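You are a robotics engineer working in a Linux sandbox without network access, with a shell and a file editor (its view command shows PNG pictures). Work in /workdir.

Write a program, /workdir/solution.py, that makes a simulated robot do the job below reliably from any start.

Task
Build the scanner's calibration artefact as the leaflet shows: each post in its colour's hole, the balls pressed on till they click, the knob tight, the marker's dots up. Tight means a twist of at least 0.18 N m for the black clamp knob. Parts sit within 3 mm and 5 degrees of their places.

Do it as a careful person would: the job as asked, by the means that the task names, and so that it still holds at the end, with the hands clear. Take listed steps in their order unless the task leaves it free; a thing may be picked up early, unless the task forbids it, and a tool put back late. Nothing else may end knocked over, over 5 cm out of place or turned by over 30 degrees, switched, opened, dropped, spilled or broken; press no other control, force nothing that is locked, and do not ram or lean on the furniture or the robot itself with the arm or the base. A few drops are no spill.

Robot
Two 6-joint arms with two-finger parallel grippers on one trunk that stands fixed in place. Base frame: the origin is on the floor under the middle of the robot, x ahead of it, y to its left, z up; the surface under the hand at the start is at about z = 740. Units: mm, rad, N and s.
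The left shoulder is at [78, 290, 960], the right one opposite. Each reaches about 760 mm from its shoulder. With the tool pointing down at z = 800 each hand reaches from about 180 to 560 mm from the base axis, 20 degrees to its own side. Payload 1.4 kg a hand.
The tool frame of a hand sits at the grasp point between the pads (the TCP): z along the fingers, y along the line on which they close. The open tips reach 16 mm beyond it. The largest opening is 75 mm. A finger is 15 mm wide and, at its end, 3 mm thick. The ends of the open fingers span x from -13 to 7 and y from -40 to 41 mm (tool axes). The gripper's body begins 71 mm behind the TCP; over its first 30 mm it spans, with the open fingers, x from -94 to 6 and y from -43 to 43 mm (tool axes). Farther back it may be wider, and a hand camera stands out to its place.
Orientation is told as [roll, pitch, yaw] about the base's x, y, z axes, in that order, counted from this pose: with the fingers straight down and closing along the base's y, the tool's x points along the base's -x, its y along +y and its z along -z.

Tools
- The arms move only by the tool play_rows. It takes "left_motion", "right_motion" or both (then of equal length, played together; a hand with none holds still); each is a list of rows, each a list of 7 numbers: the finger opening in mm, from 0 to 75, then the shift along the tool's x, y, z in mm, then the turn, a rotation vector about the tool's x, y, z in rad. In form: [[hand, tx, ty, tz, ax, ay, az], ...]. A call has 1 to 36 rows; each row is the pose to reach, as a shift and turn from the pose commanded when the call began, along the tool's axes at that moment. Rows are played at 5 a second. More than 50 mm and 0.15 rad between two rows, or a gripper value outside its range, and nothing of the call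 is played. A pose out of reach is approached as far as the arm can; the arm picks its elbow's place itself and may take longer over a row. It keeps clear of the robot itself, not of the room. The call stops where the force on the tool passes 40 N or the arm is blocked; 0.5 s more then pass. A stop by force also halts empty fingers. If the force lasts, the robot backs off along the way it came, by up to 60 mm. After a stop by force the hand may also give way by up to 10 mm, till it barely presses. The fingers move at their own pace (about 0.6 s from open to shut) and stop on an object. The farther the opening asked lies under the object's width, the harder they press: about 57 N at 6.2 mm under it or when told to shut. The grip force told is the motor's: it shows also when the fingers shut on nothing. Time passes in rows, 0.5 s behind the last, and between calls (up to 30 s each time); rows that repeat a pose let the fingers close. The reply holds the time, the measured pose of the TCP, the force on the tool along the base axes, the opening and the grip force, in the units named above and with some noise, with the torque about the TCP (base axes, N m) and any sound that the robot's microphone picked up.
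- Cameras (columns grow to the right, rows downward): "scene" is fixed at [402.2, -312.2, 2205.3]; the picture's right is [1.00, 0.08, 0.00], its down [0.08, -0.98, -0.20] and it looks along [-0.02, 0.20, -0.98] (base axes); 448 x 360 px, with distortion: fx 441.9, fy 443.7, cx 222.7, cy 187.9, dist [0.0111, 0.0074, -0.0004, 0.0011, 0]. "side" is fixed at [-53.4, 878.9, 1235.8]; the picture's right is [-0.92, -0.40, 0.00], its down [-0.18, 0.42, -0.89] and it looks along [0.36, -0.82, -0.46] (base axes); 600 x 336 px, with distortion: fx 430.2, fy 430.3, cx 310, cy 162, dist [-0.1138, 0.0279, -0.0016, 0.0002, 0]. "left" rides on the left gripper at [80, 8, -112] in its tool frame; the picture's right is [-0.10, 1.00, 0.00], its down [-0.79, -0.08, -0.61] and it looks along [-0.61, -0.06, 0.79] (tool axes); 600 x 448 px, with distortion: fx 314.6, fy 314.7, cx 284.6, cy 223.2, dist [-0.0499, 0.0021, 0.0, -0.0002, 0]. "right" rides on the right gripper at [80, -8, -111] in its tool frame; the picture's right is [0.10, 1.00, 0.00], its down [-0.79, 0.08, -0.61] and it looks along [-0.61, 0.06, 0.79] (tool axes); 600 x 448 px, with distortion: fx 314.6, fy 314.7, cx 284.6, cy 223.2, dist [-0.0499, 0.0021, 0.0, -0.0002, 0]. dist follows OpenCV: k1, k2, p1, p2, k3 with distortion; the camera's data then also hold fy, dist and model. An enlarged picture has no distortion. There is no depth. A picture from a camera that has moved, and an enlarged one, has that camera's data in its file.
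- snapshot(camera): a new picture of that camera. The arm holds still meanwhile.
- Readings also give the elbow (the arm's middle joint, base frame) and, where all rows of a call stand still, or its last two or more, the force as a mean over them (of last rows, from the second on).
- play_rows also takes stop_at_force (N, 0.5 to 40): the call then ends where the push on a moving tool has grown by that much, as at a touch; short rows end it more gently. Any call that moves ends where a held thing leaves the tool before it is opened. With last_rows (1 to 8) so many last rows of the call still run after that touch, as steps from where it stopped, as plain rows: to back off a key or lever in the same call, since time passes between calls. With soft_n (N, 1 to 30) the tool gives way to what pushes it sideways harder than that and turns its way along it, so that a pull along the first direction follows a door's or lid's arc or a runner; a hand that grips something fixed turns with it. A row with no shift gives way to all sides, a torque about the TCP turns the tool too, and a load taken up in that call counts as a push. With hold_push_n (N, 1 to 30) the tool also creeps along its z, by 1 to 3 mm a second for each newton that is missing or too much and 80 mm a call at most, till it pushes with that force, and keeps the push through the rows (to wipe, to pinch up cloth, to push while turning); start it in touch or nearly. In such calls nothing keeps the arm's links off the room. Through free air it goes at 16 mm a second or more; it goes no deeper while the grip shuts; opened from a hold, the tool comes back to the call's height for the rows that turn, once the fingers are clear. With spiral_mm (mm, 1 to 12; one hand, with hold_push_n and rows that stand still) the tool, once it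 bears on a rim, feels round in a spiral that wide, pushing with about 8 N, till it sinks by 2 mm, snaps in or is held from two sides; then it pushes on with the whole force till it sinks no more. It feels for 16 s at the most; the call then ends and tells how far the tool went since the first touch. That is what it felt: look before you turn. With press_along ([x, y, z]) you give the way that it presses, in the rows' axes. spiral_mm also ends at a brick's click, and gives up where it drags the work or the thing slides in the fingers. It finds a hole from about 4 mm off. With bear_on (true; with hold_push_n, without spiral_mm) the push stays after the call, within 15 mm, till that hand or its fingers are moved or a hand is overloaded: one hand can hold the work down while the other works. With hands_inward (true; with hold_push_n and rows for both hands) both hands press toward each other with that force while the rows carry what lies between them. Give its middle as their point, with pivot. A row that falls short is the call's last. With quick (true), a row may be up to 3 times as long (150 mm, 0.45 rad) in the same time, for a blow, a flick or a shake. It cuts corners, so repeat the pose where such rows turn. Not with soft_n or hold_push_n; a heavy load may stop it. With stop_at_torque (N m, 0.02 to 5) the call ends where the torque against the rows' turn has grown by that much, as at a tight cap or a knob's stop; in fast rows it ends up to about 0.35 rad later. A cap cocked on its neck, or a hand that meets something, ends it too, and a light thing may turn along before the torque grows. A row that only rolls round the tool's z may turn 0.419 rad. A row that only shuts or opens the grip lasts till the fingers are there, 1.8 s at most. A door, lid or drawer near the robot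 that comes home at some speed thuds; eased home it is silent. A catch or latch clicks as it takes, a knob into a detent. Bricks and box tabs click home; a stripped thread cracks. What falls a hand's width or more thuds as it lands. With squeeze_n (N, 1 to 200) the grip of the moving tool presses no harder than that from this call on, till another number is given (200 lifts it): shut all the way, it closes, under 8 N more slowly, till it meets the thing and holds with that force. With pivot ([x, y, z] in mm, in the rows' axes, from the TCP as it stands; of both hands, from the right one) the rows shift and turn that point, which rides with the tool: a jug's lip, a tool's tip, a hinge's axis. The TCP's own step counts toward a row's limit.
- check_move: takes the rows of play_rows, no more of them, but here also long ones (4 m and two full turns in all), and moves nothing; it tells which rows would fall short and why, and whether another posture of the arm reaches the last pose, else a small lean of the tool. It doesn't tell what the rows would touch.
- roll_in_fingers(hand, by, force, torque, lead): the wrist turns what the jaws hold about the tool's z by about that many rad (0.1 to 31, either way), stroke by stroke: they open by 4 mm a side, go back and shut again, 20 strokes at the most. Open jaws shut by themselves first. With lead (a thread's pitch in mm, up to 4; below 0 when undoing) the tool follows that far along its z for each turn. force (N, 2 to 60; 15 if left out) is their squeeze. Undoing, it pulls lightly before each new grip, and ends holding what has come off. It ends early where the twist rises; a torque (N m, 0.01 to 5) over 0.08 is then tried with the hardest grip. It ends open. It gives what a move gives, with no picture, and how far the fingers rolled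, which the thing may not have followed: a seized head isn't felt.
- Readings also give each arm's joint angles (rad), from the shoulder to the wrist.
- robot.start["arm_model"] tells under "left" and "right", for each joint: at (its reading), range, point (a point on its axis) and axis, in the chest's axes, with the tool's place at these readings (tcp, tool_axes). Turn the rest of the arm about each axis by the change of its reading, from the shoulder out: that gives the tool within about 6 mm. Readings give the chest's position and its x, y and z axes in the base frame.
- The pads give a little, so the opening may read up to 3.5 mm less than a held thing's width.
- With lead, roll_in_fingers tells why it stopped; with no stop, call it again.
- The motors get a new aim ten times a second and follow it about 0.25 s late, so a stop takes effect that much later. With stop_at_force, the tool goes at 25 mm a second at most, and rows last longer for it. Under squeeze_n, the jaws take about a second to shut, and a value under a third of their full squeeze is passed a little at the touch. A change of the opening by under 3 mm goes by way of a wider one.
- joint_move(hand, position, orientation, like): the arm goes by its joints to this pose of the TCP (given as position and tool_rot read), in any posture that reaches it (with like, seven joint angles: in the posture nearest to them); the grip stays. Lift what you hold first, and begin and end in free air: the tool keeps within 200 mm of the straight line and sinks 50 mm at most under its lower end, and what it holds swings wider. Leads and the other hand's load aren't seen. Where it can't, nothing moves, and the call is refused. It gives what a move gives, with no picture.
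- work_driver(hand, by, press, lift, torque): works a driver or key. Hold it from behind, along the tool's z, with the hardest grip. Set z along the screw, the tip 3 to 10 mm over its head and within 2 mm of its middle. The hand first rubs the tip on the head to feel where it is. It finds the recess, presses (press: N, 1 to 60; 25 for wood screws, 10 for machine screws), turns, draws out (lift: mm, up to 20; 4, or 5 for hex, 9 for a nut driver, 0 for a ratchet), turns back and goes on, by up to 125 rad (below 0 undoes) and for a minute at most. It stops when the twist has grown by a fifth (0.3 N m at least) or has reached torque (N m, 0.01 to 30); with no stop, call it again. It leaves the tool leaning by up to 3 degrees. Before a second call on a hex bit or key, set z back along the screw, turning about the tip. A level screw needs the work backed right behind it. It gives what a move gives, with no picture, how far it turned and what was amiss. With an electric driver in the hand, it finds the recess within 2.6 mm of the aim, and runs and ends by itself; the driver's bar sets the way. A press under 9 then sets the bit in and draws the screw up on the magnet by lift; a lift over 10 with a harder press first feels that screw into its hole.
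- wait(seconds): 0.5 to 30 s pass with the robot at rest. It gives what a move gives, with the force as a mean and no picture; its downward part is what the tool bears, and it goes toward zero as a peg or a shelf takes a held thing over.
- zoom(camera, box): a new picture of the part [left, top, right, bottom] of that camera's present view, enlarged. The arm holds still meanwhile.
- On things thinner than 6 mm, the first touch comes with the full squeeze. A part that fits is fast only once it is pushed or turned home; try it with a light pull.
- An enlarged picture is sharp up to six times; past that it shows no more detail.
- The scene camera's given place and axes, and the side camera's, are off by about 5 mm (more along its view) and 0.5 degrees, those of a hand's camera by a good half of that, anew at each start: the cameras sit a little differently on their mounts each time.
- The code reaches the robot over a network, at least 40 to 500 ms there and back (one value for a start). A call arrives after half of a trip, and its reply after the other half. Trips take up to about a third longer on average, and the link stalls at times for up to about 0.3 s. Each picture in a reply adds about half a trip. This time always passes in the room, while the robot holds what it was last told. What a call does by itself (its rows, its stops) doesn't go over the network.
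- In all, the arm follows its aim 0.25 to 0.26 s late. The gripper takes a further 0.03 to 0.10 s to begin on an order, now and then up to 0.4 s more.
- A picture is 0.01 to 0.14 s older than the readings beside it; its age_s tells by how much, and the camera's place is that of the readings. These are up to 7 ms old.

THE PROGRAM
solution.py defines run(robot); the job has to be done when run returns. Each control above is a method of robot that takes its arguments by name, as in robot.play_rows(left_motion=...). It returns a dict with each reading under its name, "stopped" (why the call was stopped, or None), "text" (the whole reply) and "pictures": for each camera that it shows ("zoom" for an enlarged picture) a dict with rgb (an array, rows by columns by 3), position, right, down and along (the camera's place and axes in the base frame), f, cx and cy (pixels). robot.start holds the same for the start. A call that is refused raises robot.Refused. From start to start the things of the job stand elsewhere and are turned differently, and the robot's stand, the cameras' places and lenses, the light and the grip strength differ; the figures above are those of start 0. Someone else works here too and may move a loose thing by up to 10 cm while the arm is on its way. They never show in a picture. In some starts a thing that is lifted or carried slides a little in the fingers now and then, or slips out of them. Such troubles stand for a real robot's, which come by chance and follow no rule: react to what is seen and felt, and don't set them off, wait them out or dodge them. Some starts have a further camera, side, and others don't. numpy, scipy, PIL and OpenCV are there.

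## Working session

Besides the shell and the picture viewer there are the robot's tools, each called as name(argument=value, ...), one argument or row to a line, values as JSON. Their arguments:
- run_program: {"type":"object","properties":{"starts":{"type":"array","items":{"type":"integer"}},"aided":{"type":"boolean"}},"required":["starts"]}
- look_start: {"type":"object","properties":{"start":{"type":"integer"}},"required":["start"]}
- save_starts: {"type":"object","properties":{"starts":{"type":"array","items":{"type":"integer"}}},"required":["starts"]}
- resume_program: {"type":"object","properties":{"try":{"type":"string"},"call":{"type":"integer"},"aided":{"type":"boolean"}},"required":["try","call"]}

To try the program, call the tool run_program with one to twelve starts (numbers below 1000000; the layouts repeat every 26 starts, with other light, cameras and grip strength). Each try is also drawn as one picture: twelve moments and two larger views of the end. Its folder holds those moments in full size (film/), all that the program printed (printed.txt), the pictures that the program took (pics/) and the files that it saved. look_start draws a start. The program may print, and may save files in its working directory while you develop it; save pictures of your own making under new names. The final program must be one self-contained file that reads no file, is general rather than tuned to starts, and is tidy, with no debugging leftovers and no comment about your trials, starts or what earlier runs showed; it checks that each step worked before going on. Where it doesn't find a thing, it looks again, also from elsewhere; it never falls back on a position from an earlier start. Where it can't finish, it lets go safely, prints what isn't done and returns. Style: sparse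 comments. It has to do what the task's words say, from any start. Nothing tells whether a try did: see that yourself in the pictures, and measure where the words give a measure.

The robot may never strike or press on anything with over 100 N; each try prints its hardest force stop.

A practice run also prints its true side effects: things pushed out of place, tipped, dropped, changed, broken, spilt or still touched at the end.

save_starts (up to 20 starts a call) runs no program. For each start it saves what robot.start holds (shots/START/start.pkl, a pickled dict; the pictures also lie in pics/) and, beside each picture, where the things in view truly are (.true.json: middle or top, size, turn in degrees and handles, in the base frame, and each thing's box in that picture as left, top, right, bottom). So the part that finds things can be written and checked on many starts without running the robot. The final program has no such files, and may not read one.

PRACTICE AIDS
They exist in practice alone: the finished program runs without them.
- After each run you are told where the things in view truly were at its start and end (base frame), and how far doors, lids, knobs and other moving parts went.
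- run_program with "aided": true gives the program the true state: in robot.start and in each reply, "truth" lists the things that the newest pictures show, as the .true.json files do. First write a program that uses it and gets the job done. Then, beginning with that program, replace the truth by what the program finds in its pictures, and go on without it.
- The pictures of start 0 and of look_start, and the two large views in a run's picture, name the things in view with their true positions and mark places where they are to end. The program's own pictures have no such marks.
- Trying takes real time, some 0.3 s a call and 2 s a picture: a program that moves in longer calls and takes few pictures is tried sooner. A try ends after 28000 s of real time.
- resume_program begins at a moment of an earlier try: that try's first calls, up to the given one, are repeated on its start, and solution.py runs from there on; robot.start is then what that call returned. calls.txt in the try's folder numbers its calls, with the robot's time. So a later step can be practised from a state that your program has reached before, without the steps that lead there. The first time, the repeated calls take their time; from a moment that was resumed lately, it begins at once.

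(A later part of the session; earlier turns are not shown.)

```bash
cd /workdir; cat src/k_job.py
```

```text
class Step:
    """A part's place on the base, the height over it at which the part first engages, and the pushes that seat it."""

    def __init__(self, kind, place, entry, forces, mate=None):
        self.kind, self.T, self.entry, self.forces = kind, pose(place), entry, forces
        self.mate = np.array([*(mate or place[:2]), place[2]])

    def goal(self, B, T):
        """The pose in its place on a base at B that is nearest to a part's pose T."""
        S = B @ self.T
        if is_round(self.kind):
            return pose(S[:3, 3], swing(T[:3, 2], S[:3, 2]) @ T[:3, :3])
        return max(S @ symmetries(self.kind), key=lambda C: C[:3, 0] @ T[:3, 0])

    def engaged(self, goal, T):
        d = gap(goal, T)
        return norm(d[:2]) < 6 and d[2] < self.entry - 3.5 and norm(d[3:]) < 0.25

    def holds(self, goal, T, camera):
        """Whether a part seen at T sits at its goal; a camera judges distance less well than direction."""
        middle = SHAPES[self.kind].middle
        d, sight = apply(T, middle) - apply(goal, middle), unit(apply(T, middle) - camera[:3, 3])
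        across, along, tilt = TOLERANCES[family(self.kind)]
        return norm(np.cross(d, sight)) < across and abs(d @ sight) < along and norm(gap(goal, T)[3:]) < tilt


STEPS = ([Step(colour + " block", (62, 40, i * THICK), STUD_TOP - i * THICK, [5], STUD) for i, colour in enumerate(BLOCKS)] +
         [Step("knob", (*STUD, 3 * THICK), STUD_TOP - 3 * THICK, [4]), Step("marker", (*FRAME, 0), 7, [6])] +
         [Step(colour + " post", (*at, -SPIGOT), SPIGOT, [6, 14]) for colour, at in HOLES] +
         [Step("ball", (*at, POSTS[colour] - SPIGOT - TIP), TIP, [6, 10, 14, 17]) for colour, at in HOLES])
TOLERANCES = {"block": (2.2, 4.5, 0.06), "marker": (2.6, 4.5, 0.07), "knob": (2.6, 8, 9), "post": (2.4, 8, 0.13), "ball": (5, 9, 9)}
ENOUGH = {"block": 0.44, "marker": 0.35, "knob": 0.25, "post": 0.35, "ball": 0.35}
DEPTH = {"marker": -1.2, "post": -0.8}
AIM = {"block": 0.5, "marker": 0.45, "knob": 0.4, "post": 0.6, "ball": 0.8}
# Pictures misjudge most along their line of sight, so further tries go mainly forward and back.
MISSES = [(0, 0), (0, 0), (1.2, 0), (-1.2, 0), (0, 1), (0, -1), (2.4, 0), (-2.4, 0), (1.2, 1), (-1.2, -1), (1.2, -1), (-1.2, 1)]


def longest(flags):
    """The indices of the longest run of true flags."""
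    labels, count = ndimage.label(np.asarray(flags, bool))
    return max((np.flatnonzero(labels == k + 1) for k in range(count)), key=len, default=np.zeros(0, int))


def outward(arm, point):
    return np.arctan2(point[1] - 300 * SIDE[arm.hand], point[0] - 60)


def squared(kind, H):
    """A part's pose in the tool's axes once the pads have centred it and set it straight."""
    middle, R = SHAPES[kind].middle, H[:3, :3]
    if not is_round(kind):
        side = R[:, np.abs(R[1]).argmax()]
        R = swing(side, side * [0, 1, 0]) @ R
    elif kind != "ball":
        R = swing(R[:, 2], R[:, 2] * [1, 0, 1]) @ R
    return pose(apply(H, middle) * [1, 0, 1] - R @ middle, R)


class Job:
    def __init__(self, robot):
        self.robot, self.faults = robot, (Trouble, robot.Refused, ValueError, IndexError)
        self.arms = [Arm(robot, hand) for hand in HANDS]
        self.eyes = {arm: Eye(robot, arm) for arm in self.arms}
        self.base, self.fixed, self.loose, self.built, self.ghosts = None, [], [], [], []
        self.held, self.holder, self.H, self.source, self.placed = None, None, None, None, None
        self.plain, self.depth, self.released = 0.0, 0.0, ORIGIN

    def assembly(self, steps=None):
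        """The base with what is built on it, or with the parts of these steps."""
        thing = Thing("base", self.base.T)
        thing.shape = Shape(thing.shape.solids + [solid.moved(step.T[:3, 3]) for step in steps or self.built
                                                  for solid in SHAPES[step.kind].solids])
        return thing

    def things(self, but=None, steps=None):
        base = [self.assembly(steps)] if self.base else []
        return self.fixed + base + [t for t in self.loose if t is not but and t is not self.held]

    # Survey and calibration

    def overview(self):
        """A sharp picture of the table from the scene camera."""
        whole = View(self.robot.snapshot(camera="scene")["pictures"]["scene"])
        table = np.array(list(itertools.product(np.arange(150, 750, 15), np.arange(-660, 650, 15), [750])))
        uv = whole.pixel(apply(inv(whole.T), table))
        uv = uv[whole.inside(uv)]
        size = whole.size * whole.f[0] / (whole.T[2, 3] - TABLE_Z)
        counts = np.ceil((np.ptp(uv, axis=0) - 4) / (size - 4)).astype(int)
        tiles = []
        for corner in itertools.product(*map(np.linspace, uv.min(0), uv.max(0) - size, counts)):
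            if ((uv >= np.add(corner, 2)) & (uv <= corner + size - 2)).all(1).any():
                corners = [int(v) for v in (*corner, *(corner + size + 1))]
                tiles.append(View(self.robot.zoom(camera="scene", box=corners)["pictures"]["zoom"]))
        return stitch(whole, tiles)

    def survey(self):
        picture = self.overview()
        self.fixed, self.loose = [], [t for t in (self.held, self.placed) if t]
        for kind in ("leaflet", "beige tray", "blue tray"):
            self.fixed.append(find(picture, kind, 1, self.fixed)[0][1])
        self.base = find(picture, "base", 1, self.fixed)[0][1]
        wanted = collections.Counter(step.kind for step in STEPS if step not in self.built)
        for kind, count in (wanted - collections.Counter(t.kind for t in self.loose)).items():
            self.loose += [thing for score, thing in self.likeliest(picture, kind, count) if score > (0.16 if kind == "blue post" else 0.27)]

    def search(self, kind):
        """Look for a part with every camera that can see the table; it is likeliest near where a hand last let go."""
        self.park()
        found = self.likeliest(self.overview(), kind, 3)
        for arm, yaw, (far, lean) in itertools.product(self.arms, (0.5, -0.45), ((240, 0.0), (390, 0.35))):
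            yaw *= SIDE[arm.hand]
            self.travel(arm, pose([60, 300 * SIDE[arm.hand], 1010] + rz(yaw) @ [far, 0, 0], tool_axes(yaw, lean)), land=False)
            hand = Thing(kind, arm.T)
            hand.shape = hand_shape(round(arm.width))
            found += self.likeliest(self.eyes[arm].picture(), kind, 3, [hand])
            if any(score > 0.45 for score, _ in found):
                break
        self.loose.append(max(found, key=lambda f: f[0] * (2 - ramp(norm(f[1].middle - self.released), 150, 300)))[1])

    def likeliest(self, picture, kind, count, hiding=()):
        """Parts of a kind in a picture, with their scores; those that a hand has looked for in vain score less."""
        rests = RESTS[family(kind)][:1 if kind == "ball" else None]
        found = []
        for score, thing in find(picture, kind, count, [*self.things(), *hiding], rests):
            misses = sum(t.kind == kind and norm(t.middle - thing.middle) < 14 for t in self.ghosts)
            found.append((score * 0.6 ** misses, thing))
        found.sort(key=lambda f: -f[0])
        note("found", kind, [(round(s, 2), t.middle.round().tolist(), round(t.T[2, 2])) for s, t in found[:count + 1]])  # dev
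        return found[:count]

    def calibrate(self, arm):
        eye, base, seen = self.eyes[arm], self.assembly(), 0
        tray = max(self.fixed[1:], key=lambda t: SIDE[arm.hand] * t.middle[1])
        for thing, yaw, lean in ((base, 0, 0.15), (base, 0.9, 0.35), (base, -0.9, 0.35), (tray, -0.6, 0.1), (tray, 0.6, 0.25)):
            middle = thing.T[:3, 3]
            self.travel(arm, pose(middle, tool_axes(outward(arm, middle) + yaw, lean)) @ pose([45, 0, -150]), land=False)
            picture = eye.picture()
            fit = wide_fit(picture, thing.shape, inv(picture.T) @ thing.T, eye.hiding(self.loose), 45,
                           np.radians([-8, -4, 0, 4, 8]), (0.94, 1, 1.06))
            note("calibrate", arm.hand, thing.kind, fit.support, fit.count, gap(thing.T, eye.T @ fit.T) * [1, 1, 1, 57, 57, 57])  # dev
            if fit.support > 0.5 and fit.count > 70:
                eye.learn(fit.T, thing.T, [0.7] * 3 + [0.003] * 3 if thing is base else [1.5] * 3 + [0.01] * 3)
                seen += thing is base
        note("offsets", np.degrees(arm.offset), arm.shift)  # dev
        return seen > 1

    # Moving

    def travel(self, arm, T, land=True):
        """Go to a pose, rising over whatever is in the way. The other arm parks first."""
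        self.park(but=arm)
        if arm.parked:
            arm.sync()
            self.move(arm, arm.at(np.r_[min(arm.solve(T)[0], 0), PARK[1:]]), False)
        self.move(arm, T, land)

    def park(self, but=None):
        for arm in self.arms:
            if arm is not but and not arm.parked:
                self.move(arm, arm.at(np.r_[min(arm.q[0], 0), PARK[1:]]), False)
                self.move(arm, arm.at(PARK), False)

    def move(self, arm, T, land):
        relief, goal, width = Relief(self.things()), arm.solve(T), round(max(arm.grip, arm.width))
        points, room = hand_points(width)
        if self.held and self.holder is arm:
            load = apply(self.H, self.held.shape.skin)
            points, room = np.vstack([points, load]), np.r_[room, np.zeros(len(load))]
        count = 2 + int(np.abs((goal - arm.q) * [550, 450, 300, 250, 250, 250]).max() / 36)
        poses = arm.at(np.linspace(arm.q, goal, count))
        rise = (22 + room - relief.clearance(apply(poses, points), 3)).max(1).clip(0)
        over = shifted(poses, ndimage.maximum_filter1d(rise, 5)[:, None] * UP)
        path = arm.line(poses[0], over[0], 25)
        for S in over:
            away = arm.solve(shifted(S, np.arange(0, 121, 10)[:, None] * (rz(outward(arm, S[:3, 3])) @ [1, 0, 0.7])))
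            path.append(away[np.argmax(body_room(arm.hand, away, width) > 6)])
        arm.forget(0.7)
        stopped = arm.steer(path + path[-1:] * 2)
        if not stopped and (np.abs(path[-1] - arm.q) > 1.8 * STICK).any():
            note("ADRIFT", np.degrees(path[-1] - arm.q))  # dev
            arm.sync()
        if land and not stopped and norm(arm.T[:3, 3] - T[:3, 3]) > 9:
            stopped = arm.glide(T, 14)
        if stopped:
            raise Trouble(stopped)

    # Looking

    def near(self, part):
        return [t for t in self.things(part) if norm(t.middle - part.middle) < t.shape.reach + 160]

    def views(self, arm, part, R):
        """Take the hand to poses from which it sees a part: first with its axes about R, then from other sides."""
        relief, count, lean = Relief(self.things()), 0, lean_of(R)
        leans = np.clip(lean, -0.2, 0.45) + np.array([0, 0.15, 0.3, -0.2, 0.45, 0.6])
        for yaw in (0, 0.9, -0.9, 0.5, -0.5, 1.5, -1.5, 0.25, -0.25):
            poses = pose(part.middle + 15 * UP, rz(yaw) @ R @ ry(lean - leans)) @ pose([15, 0, -50])
            able = np.isfinite(stance_cost(arm, relief, poses, round(arm.grip), care=0.5))
            if count < 3 and (able.any() or not yaw):
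                self.travel(arm, poses[able.argmax() if able.any() else np.abs(leans - lean).argmin()], land=False)
                count += 1
                yield count

    def sight(self, arm, part, search, tilt=0.02, may_lean=False):
        """A fit of a part to a new picture."""
        eye = self.eyes[arm]
        picture = eye.picture(part.middle, 2 * (part.shape.reach + search) + 12)
        others, middle = eye.hiding(self.near(part)), pose(part.middle)

        def attempt(T, tilt):
            for reach in (search, 0):
                sigma = doubt(T, search / 2, min(search / 4, 5), tilt, 0.1)
                fit = Fit([picture], part.shape, inv(eye.T) @ T, sigma, others, reach)
                T = eye.T @ fit.T
            return fit

        fit = attempt(part.T, tilt)
        if may_lean and fit.support < ENOUGH[family(part.kind)] + 0.15:
            starts = [middle @ pose(R=turn(v)) @ inv(middle) @ part.T for v in 0.14 * np.vstack([np.eye(3), -np.eye(3)])]
            leaning = max((attempt(T, 0.1) for T in starts), key=lambda f: f.support)
            fit = leaning if leaning.support > fit.support + 0.1 * (tilt < 0.05) else fit
        T = eye.T @ fit.T  # dev
        note("sight", part.kind, fit.support, T[:3, 3] - part.T[:3, 3], np.degrees(turn_of(T @ inv(part.T))))  # dev
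        return fit

    def spot(self, arm, part, R):
        """Measure a loose part from above it. Tells whether it lies as was thought."""
        eye, before, middle = self.eyes[arm], part.T, pose(part.shape.middle)
        steady = part.kind == "ball" or is_round(part.kind) and before[2, 2] > 0.99
        for _ in self.views(arm, part, R):
            fit = self.sight(arm, part, 22, 0.012 if steady else 0.1, part.kind != "ball")
            if fit.support > ENOUGH[family(part.kind)]:
                break
        else:
            self.ghosts.append(Thing(part.kind, before))
            raise Lost(f"the {part.kind} is not where it was")
        if norm((eye.T @ fit.T @ middle - before @ middle)[:3, 3]) < 16:
            eye.learn(fit.T @ middle, before @ middle, [3, 3, 2, 9, 9, 9])
        part.T = eye.T @ fit.T
        if part.kind == "ball" and not part.inspected:
            self.find_collar(arm, part)
        if part.kind == "marker" and dots_amiss(fit):
            part.T = part.T @ middle @ pose(R=OVER) @ inv(middle)
        self.level(arm, part, before)
        part.inspected = True
        d = gap(before @ middle, part.T @ middle)
        return norm(d[:3]) < 8 and norm(d[3:5 if is_round(part.kind) else 6]) < 0.08

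    def level(self, arm, part, before):
        """Take up this arm's error in height here, by the ground under a part or else by its height as known before."""
        P, moved = apply(part.T, part.shape.skin), part.middle - apply(before, part.shape.middle)
        z = ground(self.fixed + [self.base], np.vstack([P + d for d in circle(ORIGIN, UP, 10, 99, 4)[0]]), 1)
        same = norm(moved[:2]) < 16 and angle(part.T[:3, 2], before[:3, 2]) < 0.1
        error = P[:, 2].min() - z[0] if np.ptp(z) < 1 else moved[2] * same
        note("level", error, np.ptp(z), same)  # dev
        if abs(error) < 14 and z.min() < TABLE_Z + PLATE - 1:
            arm.shift, part.T = arm.shift - error * UP, shifted(part.T, -error * UP)

    def find_collar(self, arm, part):
        """Look at a ball from several sides. It stands on its collar unless that shows elsewhere."""
        votes = np.zeros(len(WAYS))
        for _ in self.views(arm, part, tool_axes(outward(arm, part.middle), 0.35)):
            fit = self.sight(arm, part, 8, 0.012)
            ways = WAYS @ self.eyes[arm].T[:3, :3]
            if fit.support > ENOUGH["ball"]:
                votes += edge_votes(fit, ways) + colour_votes(fit, ways)
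            note("collar", votes.max(), WAYS[votes.argmax()], [t for t in tru("ball") if norm(t[0] - part.middle) < 30])  # dev
        part.T = pointed(part.T, WAYS[votes.argmax()] if votes.max() > 22 else -UP)
< truncated lines 272-435 >
...@ inv(middle) @ target for yaw in yaws for tilt in tilts]
                       for yaws, tilts in (([0], [0]), ([-0.25, -0.12, 0.12, 0.25], [0]), ([-0.12, 0, 0.12], [-0.06, 0.06]))]
        relief = Relief(self.things())
        spots = free_spots(part.kind, self.things(), relief)
        choices += [rest_poses(part.kind, R, spots, relief) for R in RESTS[family(part.kind)][:2]]
        stances = (self.stance(poses, care=care) for poses in choices if poses for care in (0.3, -0.6))
        return next((T for T in stances if T is not None), self.source)

    def put_down(self, target=None):
        arm, part, T = self.holder, self.held, self.rest_for(target)
        self.travel(arm, arm.raised(T @ inv(self.H), 28))
        self.sight_held(4)
        arm.settle(T @ inv(self.H), 16)
        for depth in (2, 9):
            arm.dip(self.H[:3, 3], self.height(T) + depth, touch=True)
            if self.height(T) > -depth:
                break
        note("put down", T[:3, 3], T[2, 2], target is not None and gap(target, T)[:3], self.height(T))  # dev
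        part.T = shifted(T, ((arm.T @ self.H)[:3, 3] - T[:3, 3]) * [1, 1, 0])
        self.let_go(arm, part.kind)

    # Fitting

    def height(self, goal, point=(0, 0, 0)):
        return apply(self.holder.T @ self.H, point)[2] - apply(goal, point)[2]

    def measure(self, step, slack, seated=False):
        """The held part's goal, from a look at both it and the base, and its point that meets the base first."""
        arm, part = self.holder, self.held
        part.T = arm.T @ self.H
        picture = self.eyes[arm].picture(part.middle - (0.3 * part.shape.reach + 4) * UP, 2 * part.shape.reach + 50)
        self.sight_held(slack, picture, seated)
        B = self.sight_base(arm, step.mate + step.entry * UP, [part], [picture])
        part.T = arm.T @ self.H
        goal = step.goal(B, part.T)
        dev_rel(self, step, goal, "seated" if seated else "look")  # dev
        return goal, apply(inv(goal) @ B, step.mate)

    def aim(self, step, miss):
        """Hover with the held part just over its place, and line it up by sight, so that q1 alone takes it in."""
        arm, within = self.holder, AIM[family(step.kind)]
        for look in range(6):
            goal, tip = self.measure(step, 4 if look == 0 else 1)
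            gate = shifted(goal, miss + (step.entry - 1) * UP)
            T, point, target = gate @ inv(self.H), apply(self.H, tip), apply(gate, tip)
            yaw = None if is_round(step.kind) else T
            dq = arm.correction(point, target, yaw)[0]
            tilt = angle((arm.at(arm.q + arm.slack + dq) @ self.H)[:3, 2], gate[:3, 2])
            note("aim", target - apply(arm.T, point), np.degrees(dq), np.degrees(tilt))  # dev
            if self.snapped(step):
                break
            if norm(gap(arm.T, T)[:3]) > 60 or norm(gap(arm.T, T)[3:]) > 0.26:
                raise Trouble(f"the {step.kind} is far from its place")
            if look < 3 and tilt > (0.05 if step.kind == "ball" else 0.024) * (1 + look / 4) and arm.settle(T, 17):
                continue
            before, clear = arm.q, 6.5 + 4 * abs(np.sin(lean_of(T)))
            over = min(self.height(gate, tip), dq[1] * arm.lever(point))
            if not clear < over < clear + 9:
                arm.dip(point, over - clear - 4)
            arm.nudge(point, target, yaw, within + 0.04 * look)
            if norm(gap(arm.at(before), arm.at(arm.q))[:3]) < (5 + look) * within:
                break
        return goal

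    def snapped(self, step):
        return step.kind == "ball" and self.holder.clicked

    def sink(self, step, goal):
        """Work the held part down into its place; where it sticks, the wrist wiggles under a light push."""
        arm, stuck, end = self.holder, 0, KNOB_RISE * (step.kind == "knob")
        for _ in range(14):
            before = self.height(goal)
            inside = before < step.entry - 5
            if before < end + 2 or stuck > 1 + 2 * inside or self.snapped(step):
                break
            if inside and before > end + 9:
                arm.glide(shifted(arm.T, -min(before + 2, 16) * UP), 4)
            if before - self.height(goal) < 4:
                arm.push(self.H[:3, 3], 4 + stuck, roll=0.8 if is_round(step.kind) else 1.0 + 0.4 * stuck)
                arm.relax()
            stuck += before - self.height(goal) < 0.7
            note("sink", self.height(goal) - step.entry, self.height(goal), stuck)  # dev
            dev_rel(self, step, goal, "shaken")  # dev

    def press(self, step):
        for force in step.forces:
            if force == step.forces[0] or not self.snapped(step):
                self.holder.push(self.H[:3, 3], force, shake=force < 14)
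                note("pressed", force)  # dev
        self.holder.relax()

    def back_out(self, step, level):
        """Lift the held part off its place. A post on the rim shows by its seeming level how its distance is misjudged."""
        arm = self.holder
        slope = unit(self.eyes[arm].T[:3, 3] - self.held.middle)[2]
        note("touch", level, slope, self.depth)  # dev
        if level < -4:
            return arm.glide(shifted(arm.T, (12 - level) * UP))
        if level < 4 and family(step.kind) == "post":
            self.depth = np.clip(self.depth + 0.5 * level * slope / (slope ** 2 + 0.08), -4, 3)
        arm.dip(self.H[:3, 3], min(level, 0) - 11)

    def seat(self, step, goal=None):
        """Put the held part in its place, unless it has engaged at goal already; it is still held afterwards."""
        arm, arm.clicked, bias = self.holder, False, np.zeros(3)
        for miss in MISSES:
            miss = rz(heading(arm.T) + np.pi) @ [*miss, 0]
            if goal is None:
                goal = self.aim(step, miss - bias)
                if not self.snapped(step):
                    arm.dip(self.H[:3, 3], self.height(goal) - step.entry + 6, touch=True)
                note("pecked", (arm.T @ self.H - goal)[:3, 3] - step.entry * UP)  # dev
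                dev_rel(self, step, goal, "pecked")  # dev
            self.sink(step, goal)
            if self.height(goal) < min(8, step.entry - 3):
                self.press(step)
            if self.snapped(step):
                return
            goal, tip = self.measure(step, 3, seated=True)
            level = self.height(goal) - step.entry
            note("IN PLACE?", gap(goal, self.held.T) * [1, 1, 1, 57, 57, 57], step.holds(goal, self.held.T, self.eyes[arm].T))  # dev
            if level < -3.8 if step.kind == "knob" else step.kind != "ball" and step.holds(goal, self.held.T, self.eyes[arm].T):
                return
            if abs(level) < 3:
                bias += 0.6 * np.clip(apply(self.held.T, tip) - apply(goal, tip) - miss, -2, 2) * [1, 1, 0]
                note("bias", bias)  # dev
            self.back_out(step, level)
            goal, self.plain = None, 1.0
        arm.barred.append(arm.T)
        raise Trouble(f"the {step.kind} does not go in")

    def confirm(self, arm, step, part):
        """See that a part which was let go sits in its place."""
        for look in range(3):
            if look:
                arm.glide(shifted(arm.T @ pose(R=rz(0.2 * (-1) ** look)), 10 * UP))
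            seen, T, goal = self.sight_placed(arm, step, part, 0.04)
            if seen and step.holds(goal, T, self.eyes[arm].T) and (step.kind != "ball" or arm.clicked):
                return
        self.placed = None
        if not seen:
            raise Lost(f"the {part.kind} has left its place")
        part.T, part.inspected = T, True
        raise Trouble(f"the {part.kind} is not home")

    # The knob

    def turning_stance(self, part):
        """The arm, the grip and the first and last yaw of a long stroke about the stud."""
        relief, yaws = Relief(self.things(part)), np.radians(np.arange(360, -360, -6))
        foot, options = apply(self.base.T, [*STUD, 3 * THICK]), []
        for arm, lean, care in itertools.product(self.arms, np.radians(np.arange(0, 49, 6)), (3.0, 1.4, 0.6)):
            G = pose(18.5 * UP, tool_axes(0, lean)) @ pose([1, 0, -7])
            run = longest(np.isfinite(stance_cost(arm, relief, pose(foot, rz(yaws)) @ G, 50, 0, care)))
            if len(run) > 4:
                options.append((min(len(run), 34) - 14 * lean + 14 * np.log(care), arm, G, yaws[run[0]], yaws[run[-1]]))
        if not options:
            raise Trouble("no hand can turn the knob")
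        return max(options, key=lambda o: o[0])[1:]

    def grasp_knob(self, arm, step, part, hold):
        """Shut the fingers on the knob on its stud; hold is the tool's pose about its foot. Returns where that foot is."""
        seen, T, goal = self.sight_placed(arm, step, part, 0.01)
        if not seen or norm((T - goal)[:2, 3]) > 7:
            return None
        part.T = pose(goal[:3, 3] + np.clip(T[2, 3] - goal[2, 3], 0, KNOB_RISE) * UP)
        if norm((part.T @ hold - arm.T)[:3, 3]) > 3.5 and arm.close_in(part.T @ hold, False) > 8:
            raise Trouble("the fingers do not get round the knob")
        arm.squeeze(0.0)
        if abs(arm.width - part_width("knob")) > 4:
            raise Trouble("the fingers missed the knob")
        return part.T[:3, 3]

    def tighten(self, step, part):
        """Screw the knob down, feeling its torque. Once it resists, a new grip goes on in small turns till it is tight."""
        arm, G, first, last = self.turning_stance(part)
        note("turning", arm.hand, np.degrees([first, last, np.arccos(-G[2, 2])]))  # dev
        arm.grip, hard, turned = 50, 0, 0.0
        self.travel(arm, pose(part.T[:3, 3] + 40 * UP, rz(first)) @ G)

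        def sweep(start, end, sink):
            yaws = np.linspace(start, end, 2 + int(abs(end - start) / 0.11))[1:, None]
            return arm.follow(arm.solve(pose(foot - sink * (first - yaws) / (first - last) * UP, rz(yaws[:, 0])) @ G))

        while turned < 10 * 2 * np.pi and hard < 9:
            foot, yaw = self.grasp_knob(arm, step, part, pose(R=rz(first)) @ G), first
            if foot is None:
                if turned:
                    raise Trouble("the hand has lost sight of the knob")
                self.placed = None
                raise Lost("the knob has left the stud")
            while yaw > last + 0.1:
                start, yaw = yaw, max(last, yaw - (0.25 if hard else 0.75))
                stopped, torque = sweep(start, yaw, 3.0), arm.reply[arm.hand + "_torque"][2]
                turned += start - yaw
                note("stroke", np.degrees(first - yaw), np.degrees(turned), torque, hard, stopped or "")  # dev
                if hard and not stopped and torque > max(0.42 - 0.06 * hard, 0.22):
                    self.let_go(arm, "knob")
                    return arm
                hard = hard + 1 if stopped or torque > 0.22 else 0
                if stopped or hard == 1:
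                    break
            arm.relax()
            arm.squeeze(50)
            sweep(yaw, first, 0.0)
        raise Trouble("the knob does not get tight")

    # The job

    def place(self, step, enough):
        """Take a part to its place and let it go, or else to a rest on its way there."""
        goal = None
        if not self.held:
            move = self.fetch(step, enough)
            goal = step.goal(self.base.T, move.part.T)
            if move.target is not None or not step.engaged(goal, move.part.T):
                goal = None
                self.lift()
            if move.target is not None:
                return self.put_down(move.target)
        arm, part = self.holder, self.held
        if goal is None:
            stances = (self.stance(shifted(self.base.T @ step.T, 2 * UP), LEANS.get(step.kind, 0.25), care) for care in (1.0, 0.3, -0.6))
            T = next((T for T in stances if T is not None), None) if part.kind == step.kind else None
            if T is None:
                return self.put_down()
            self.travel(arm, arm.raised(shifted(T, step.entry * UP) @ inv(self.H), 22))
        try:
            self.seat(step, goal)
        except Trouble:
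            if self.held and not self.snapped(step):
                raise
        part.T = arm.T @ self.H if self.held else step.goal(self.base.T, part.T)
        self.placed = part
        self.let_go(arm, part.kind)

    def build(self, step, enough):
        if not self.placed:
            self.place(step, enough)
        part = self.placed
        if part:
            self.confirm(self.tighten(step, part) if step.kind == "knob" else self.holder, step, part)
            self.loose, self.placed = [t for t in self.loose if t is not part], None
            self.built.append(step)
            keep("final", step=STEPS.index(step), truth=tru(step.kind), base=tru("base"), call=DEV["robot"].n)  # dev

    def withdraw(self):
        """Lift the hands off whatever they are at."""
        for arm in self.arms:
            if not arm.parked:
                arm.relax()
                if not (self.held and self.holder is arm):
                    arm.squeeze(min(75, max(arm.grip, arm.width + 14)))
                if arm.T[2, 3] < 930:
                    arm.glide(shifted(arm.T, 45 * UP))

    def recover(self, trouble, again):
        self.withdraw()
        self.check_hold()
        if isinstance(trouble, Lost):
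            self.park()
            self.survey()
        elif self.held and again:
            self.put_down()

    def prepare(self):
        for _ in range(4):
            try:
                self.park()
                self.survey()
                if all([self.calibrate(arm) for arm in self.arms]):
                    return
            except self.faults:
                note("TROUBLE in prepare")  # dev
                self.withdraw()
        raise Trouble("the hands' cameras do not find the base")

    def finish(self, step):
        trouble, count = None, 0
        for arm in self.arms:
            arm.barred = []
        for attempt in range(20):
            try:
                if trouble:
                    self.recover(trouble, count % 2 == 0)
                trouble = None
                self.build(step, 10 + 4 * (attempt - count))
            except self.faults as error:
                trouble, count = error, count + 1
                note("TROUBLE", repr(error), tru(step.kind), "" if isinstance(error, Trouble) else traceback.format_exc())  # dev
                save(self, f"trouble{DEV['robot'].n}", trouble=repr(error))  # dev
            if step in self.built:
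                return
        raise Trouble(f"gave up on the {step.kind}: {trouble}")

    def close(self):
        """Put down what is held and take the hands away."""
        for action in (self.withdraw, self.check_hold, lambda: self.held and self.put_down(), self.park):
            try:
                action()
            except self.faults as error:
                print("While clearing away:", error)
```

```bash
cd /workdir; sed -n 270,438p src/k_job.py
```

```text
            note("collar", votes.max(), WAYS[votes.argmax()], [t for t in tru("ball") if norm(t[0] - part.middle) < 30])  # dev
        part.T = pointed(part.T, WAYS[votes.argmax()] if votes.max() > 22 else -UP)

    def check_hold(self):
        if self.held and abs(self.holder.width - part_width(self.held.kind)) > 5:
            kind, self.held, self.released = self.held.kind, None, self.holder.T[:3, 3]
            raise Lost(f"the {kind} has slipped out")

    def sight_held(self, slack, picture=None, seated=False, spin=0.0):
        """Measure the held part's pose in the fingers; slack is how far it may have slid, spin how far turned."""
        self.check_hold()
        arm, part, eye = self.holder, self.held, self.eyes[self.holder]
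        picture = picture or eye.picture(apply(arm.T @ self.H, part.shape.middle), 2 * part.shape.reach + 30)
        R, others = np.kron(np.eye(2), self.H[:3, :3]), eye.hiding([self.assembly()] * seated)
        # The fit misjudges the part's distance by depth.
        error = -self.depth * unit(apply(self.H, part.shape.middle) - arm.mount[:3, 3])

        def attempt(H, slack):
            sigma = np.r_[slack, 0.5, slack, np.maximum([slack / 200, slack / 40, slack / 200], spin)]
            return Fit([picture], part.shape, inv(arm.mount) @ H, R.T @ np.diag(sigma ** 2) @ R, others, slack)

        fit, needed = attempt(shifted(self.H, error), slack), ENOUGH[family(part.kind)]
        if not seated and fit.support < max(0.8 * self.plain, needed):
            starts = [pose(-slid * arm.T[2, :3] * [1, 0, 1], ry(a)) @ self.H for a in np.radians(np.arange(-30, 31, 10)) for slid in (0, 13)]
            wide = max((attempt(arm.mount @ attempt(H, 10).T, 3) for H in starts), key=lambda f: f.weight)
            fit = wide if wide.weight > 1.17 * fit.weight and wide.support > 0.9 * needed else fit
        H = shifted(arm.mount @ fit.T, -error)
        note("held", fit.support, gap(self.H, H) * [1, 1, 1, 57, 57, 57])  # dev
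        self.H, part.T = H, arm.T @ H
        self.plain = self.plain if seated else fit.support

    def sight_base(self, arm, at, others, pictures=()):
        """The base's pose as this hand sees it, measured around a point of it. The arm's calibration may change."""
        eye, base = self.eyes[arm], self.assembly()
        pictures, others = [eye.picture(), *pictures], eye.hiding(others)
        base.shape.middle = at
        fit = Fit(pictures, base.shape, inv(eye.T) @ base.T, [3] * 3 + [0.012] * 3, others, 8)
        if fit.support < 0.45:
            wide = wide_fit(pictures[0], base.shape, inv(eye.T) @ base.T, others, 45, np.radians([-8, -4, 0, 4, 8]), [1])
            wide = Fit(pictures, base.shape, wide.T, [3] * 3 + [0.012] * 3, others)
            fit = wide if wide.support > fit.support + 0.03 else fit
        B = eye.T @ fit.T
        note("base", fit.support, gap(base.T, B) * [1, 1, 1, 57, 57, 57])  # dev
        if fit.support < 0.32:
            raise Lost("the base is not where it was")
        if norm(apply(B, at) - apply(base.T, at)) > 12 or abs(wrap(heading(B) - heading(base.T))) > 0.06:
            self.base.T = pose([*B[:2, 3], base.T[2, 3]], rz(heading(B)))
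        else:
            eye.learn(fit.T, base.T, [1.0] * 3 + [0.004] * 3)
        return eye.T @ fit.T

    def sight_placed(self, arm, step, part, tilt):
        """A part that stands free at its place: whether it is seen, its pose, and its goal."""
        fit = self.sight(arm, part, 5, tilt)
        B = self.sight_base(arm, step.mate, [part])
        T = self.eyes[arm].T @ fit.T
        note("PLACED", fit.support, gap(step.goal(B, T), T) * [1, 1, 1, 57, 57, 57])  # dev
        return fit.support > 0.7 * ENOUGH[family(part.kind)], T, step.goal(B, T)

    # Choosing

    def plan(self, step, parts, enough, **options):
        """The cheapest first move for any of these parts, with less to spare only where nothing else goes."""
        for care, rests in itertools.product((1.0, 0.5, 0.0, -0.6), (False, True)):
            moves = []
            for part in parts:
                relief = Relief(self.things(part))
                spots = free_spots(part.kind, self.things(), relief) if rests else []
                moves.append(plan(self.arms, relief, part, self.base.T @ step.T, spots, enough, care, **options))
            move = min(moves, key=lambda m: m.cost)
            if move.cost < (np.inf if rests else enough):
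                break
        note("plan", step.kind, care, move.cost, move.arm and move.arm.hand, move.target is None, move.arm and (move.part.middle.round(), round(57 * lean_of(move.part.T @ move.grip))))  # dev
        return move if move.arm else None

    def make_way(self, step):
        """A move that takes a later part out from where this step's part would shut it in, if there is one."""
        for part in self.loose:
            last = max((s for s in STEPS if s.kind == part.kind), key=STEPS.index)
            if last is not step and not part.set_aside and norm(part.middle - self.base.T[:3, 3]) < 300:
                now, then = (Rest(self.arms, Relief(self.things(part, steps)), part.kind, part.T, 1.0).cost.min()
                             for steps in (self.built, self.built + [step]))
                if then > now + 5:
                    later = Relief(self.things(part, STEPS[:STEPS.index(last)]))
                    move = self.plan(last, [part], 10, direct=False, later=later)
                    if move:
                        return move
        return None

    def choose(self, step, enough):
        """The next move; where there is none, the parts get a closer look, and a lying ball is just carried clear."""
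        if not any(part.kind == step.kind for part in self.loose):
            self.search(step.kind)
        parts = [part for part in self.loose if part.kind == step.kind]
        move = self.make_way(step) or self.plan(step, parts, enough)
        for part in parts:
            if not move and not part.inspected:
                arm = self.arms[int(part.middle[1] < 0)]
                self.spot(arm, part, tool_axes(outward(arm, part.middle), 0.3))
                move = self.plan(step, [part], enough)
            if not move and part.kind == "ball":
                part.T = pointed(part.T, -UP)
                move = self.plan(step, [part], enough, direct=False)
        if not move:
            raise Lost(f"no grip takes the {step.kind} to its place")
        return move

    def stance(self, poses, lean=0.25, care=0.3):
        """The best of these poses for the part as it is held, or None."""
        kind = self.held.kind
        poses = (np.reshape(poses, (-1, 1, 4, 4)) @ symmetries(kind)).reshape(-1, 4, 4)
        cost = stance_cost(self.holder, Relief(self.things()), poses @ inv(self.H), opening(kind, care), lean, care, part_width(kind))
        return poses[cost.argmin()] if np.isfinite(cost).any() else None

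    # Handling

    def fetch(self, step, enough):
        """Shut a hand on the part that is to move next."""
        for _ in range(6):
            move = self.choose(step, enough)
            move.arm.grip = move.width
            if self.spot(move.arm, move.part, (move.part.T @ move.grip)[:3, :3]):
                break
        arm, part, T = move.arm, move.part, move.part.T @ move.grip
        part.inspected, part.set_aside = False, move.target is not None
        tips, heights = apply(T, hand_shape(move.width).skin)[:, 2].min(), apply(part.T, part.shape.skin)[:, 2]
        hover, rise = shifted(T, (heights.max() - tips + 20) * UP), np.clip(8 + heights.min() - tips, 0, 7)
        self.travel(arm, hover)
        arm.settle(hover)
        arm.glide(shifted(T, rise * UP))
        fit = self.sight(arm, part, 6)
        if fit.support > 0.8 * ENOUGH[family(part.kind)] and fit.count > 25:
            part.T = self.eyes[arm].T @ fit.T
        T = part.T @ move.grip
        note("around", gap(shifted(T, rise * UP), arm.T) * [1, 1, 1, 57, 57, 57], fit.count)  # dev
        if norm((T - arm.T)[:2, 3]) > 10:
            arm.glide(shifted(arm.T, 15 * UP))
            arm.glide(shifted(T, 15 * UP))
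        if arm.close_in(T, not is_round(part.kind)) < 8:
            arm.squeeze(0.0)
        note("shut", arm.width, gap(T, arm.T) * [1, 1, 1, 57, 57, 57])  # dev
        if abs(arm.width - part_width(part.kind)) > 4.5:
            arm.barred.append(T)
            raise Trouble(f"the fingers missed the {part.kind}")
        self.held, self.holder, self.source = part, arm, part.T
        self.plain, self.depth = 0.0, DEPTH.get(family(part.kind), 0.0)
        self.H = squared(part.kind, inv(arm.T) @ part.T)
        return move

    def lift(self):
        lying = self.held.kind == "ball" and self.held.T[2, 2] < 0.9
        self.holder.glide(shifted(self.holder.T, 35 * UP))
        self.sight_held(3, spin=0.1 * lying)

    def let_go(self, arm, kind):
        arm.relax()
        arm.squeeze(opening(kind, 0.6))
        self.held, self.released = None, arm.T[:3, 3]
        arm.glide(shifted(arm.T, 45 * UP))

    def rest_for(self, target):
        """Where to rest the held part: at target or nearly, else anywhere free, else where it came from."""
        part, choices = self.held, []
        if target is not None:
            middle, closing = pose(apply(target, part.shape.middle)), (target @ inv(self.H))[:3, 1]
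            choices = [[middle @ pose(R=rz(yaw) @ turn(tilt * closing)) @ inv(middle) @ target for yaw in yaws for tilt in tilts]
                       for yaws, tilts in (([0], [0]), ([-0.25, -0.12, 0.12, 0.25], [0]), ([-0.12, 0, 0.12], [-0.06, 0.06]))]
        relief = Relief(self.things())
        spots = free_spots(part.kind, self.things(), relief)
```

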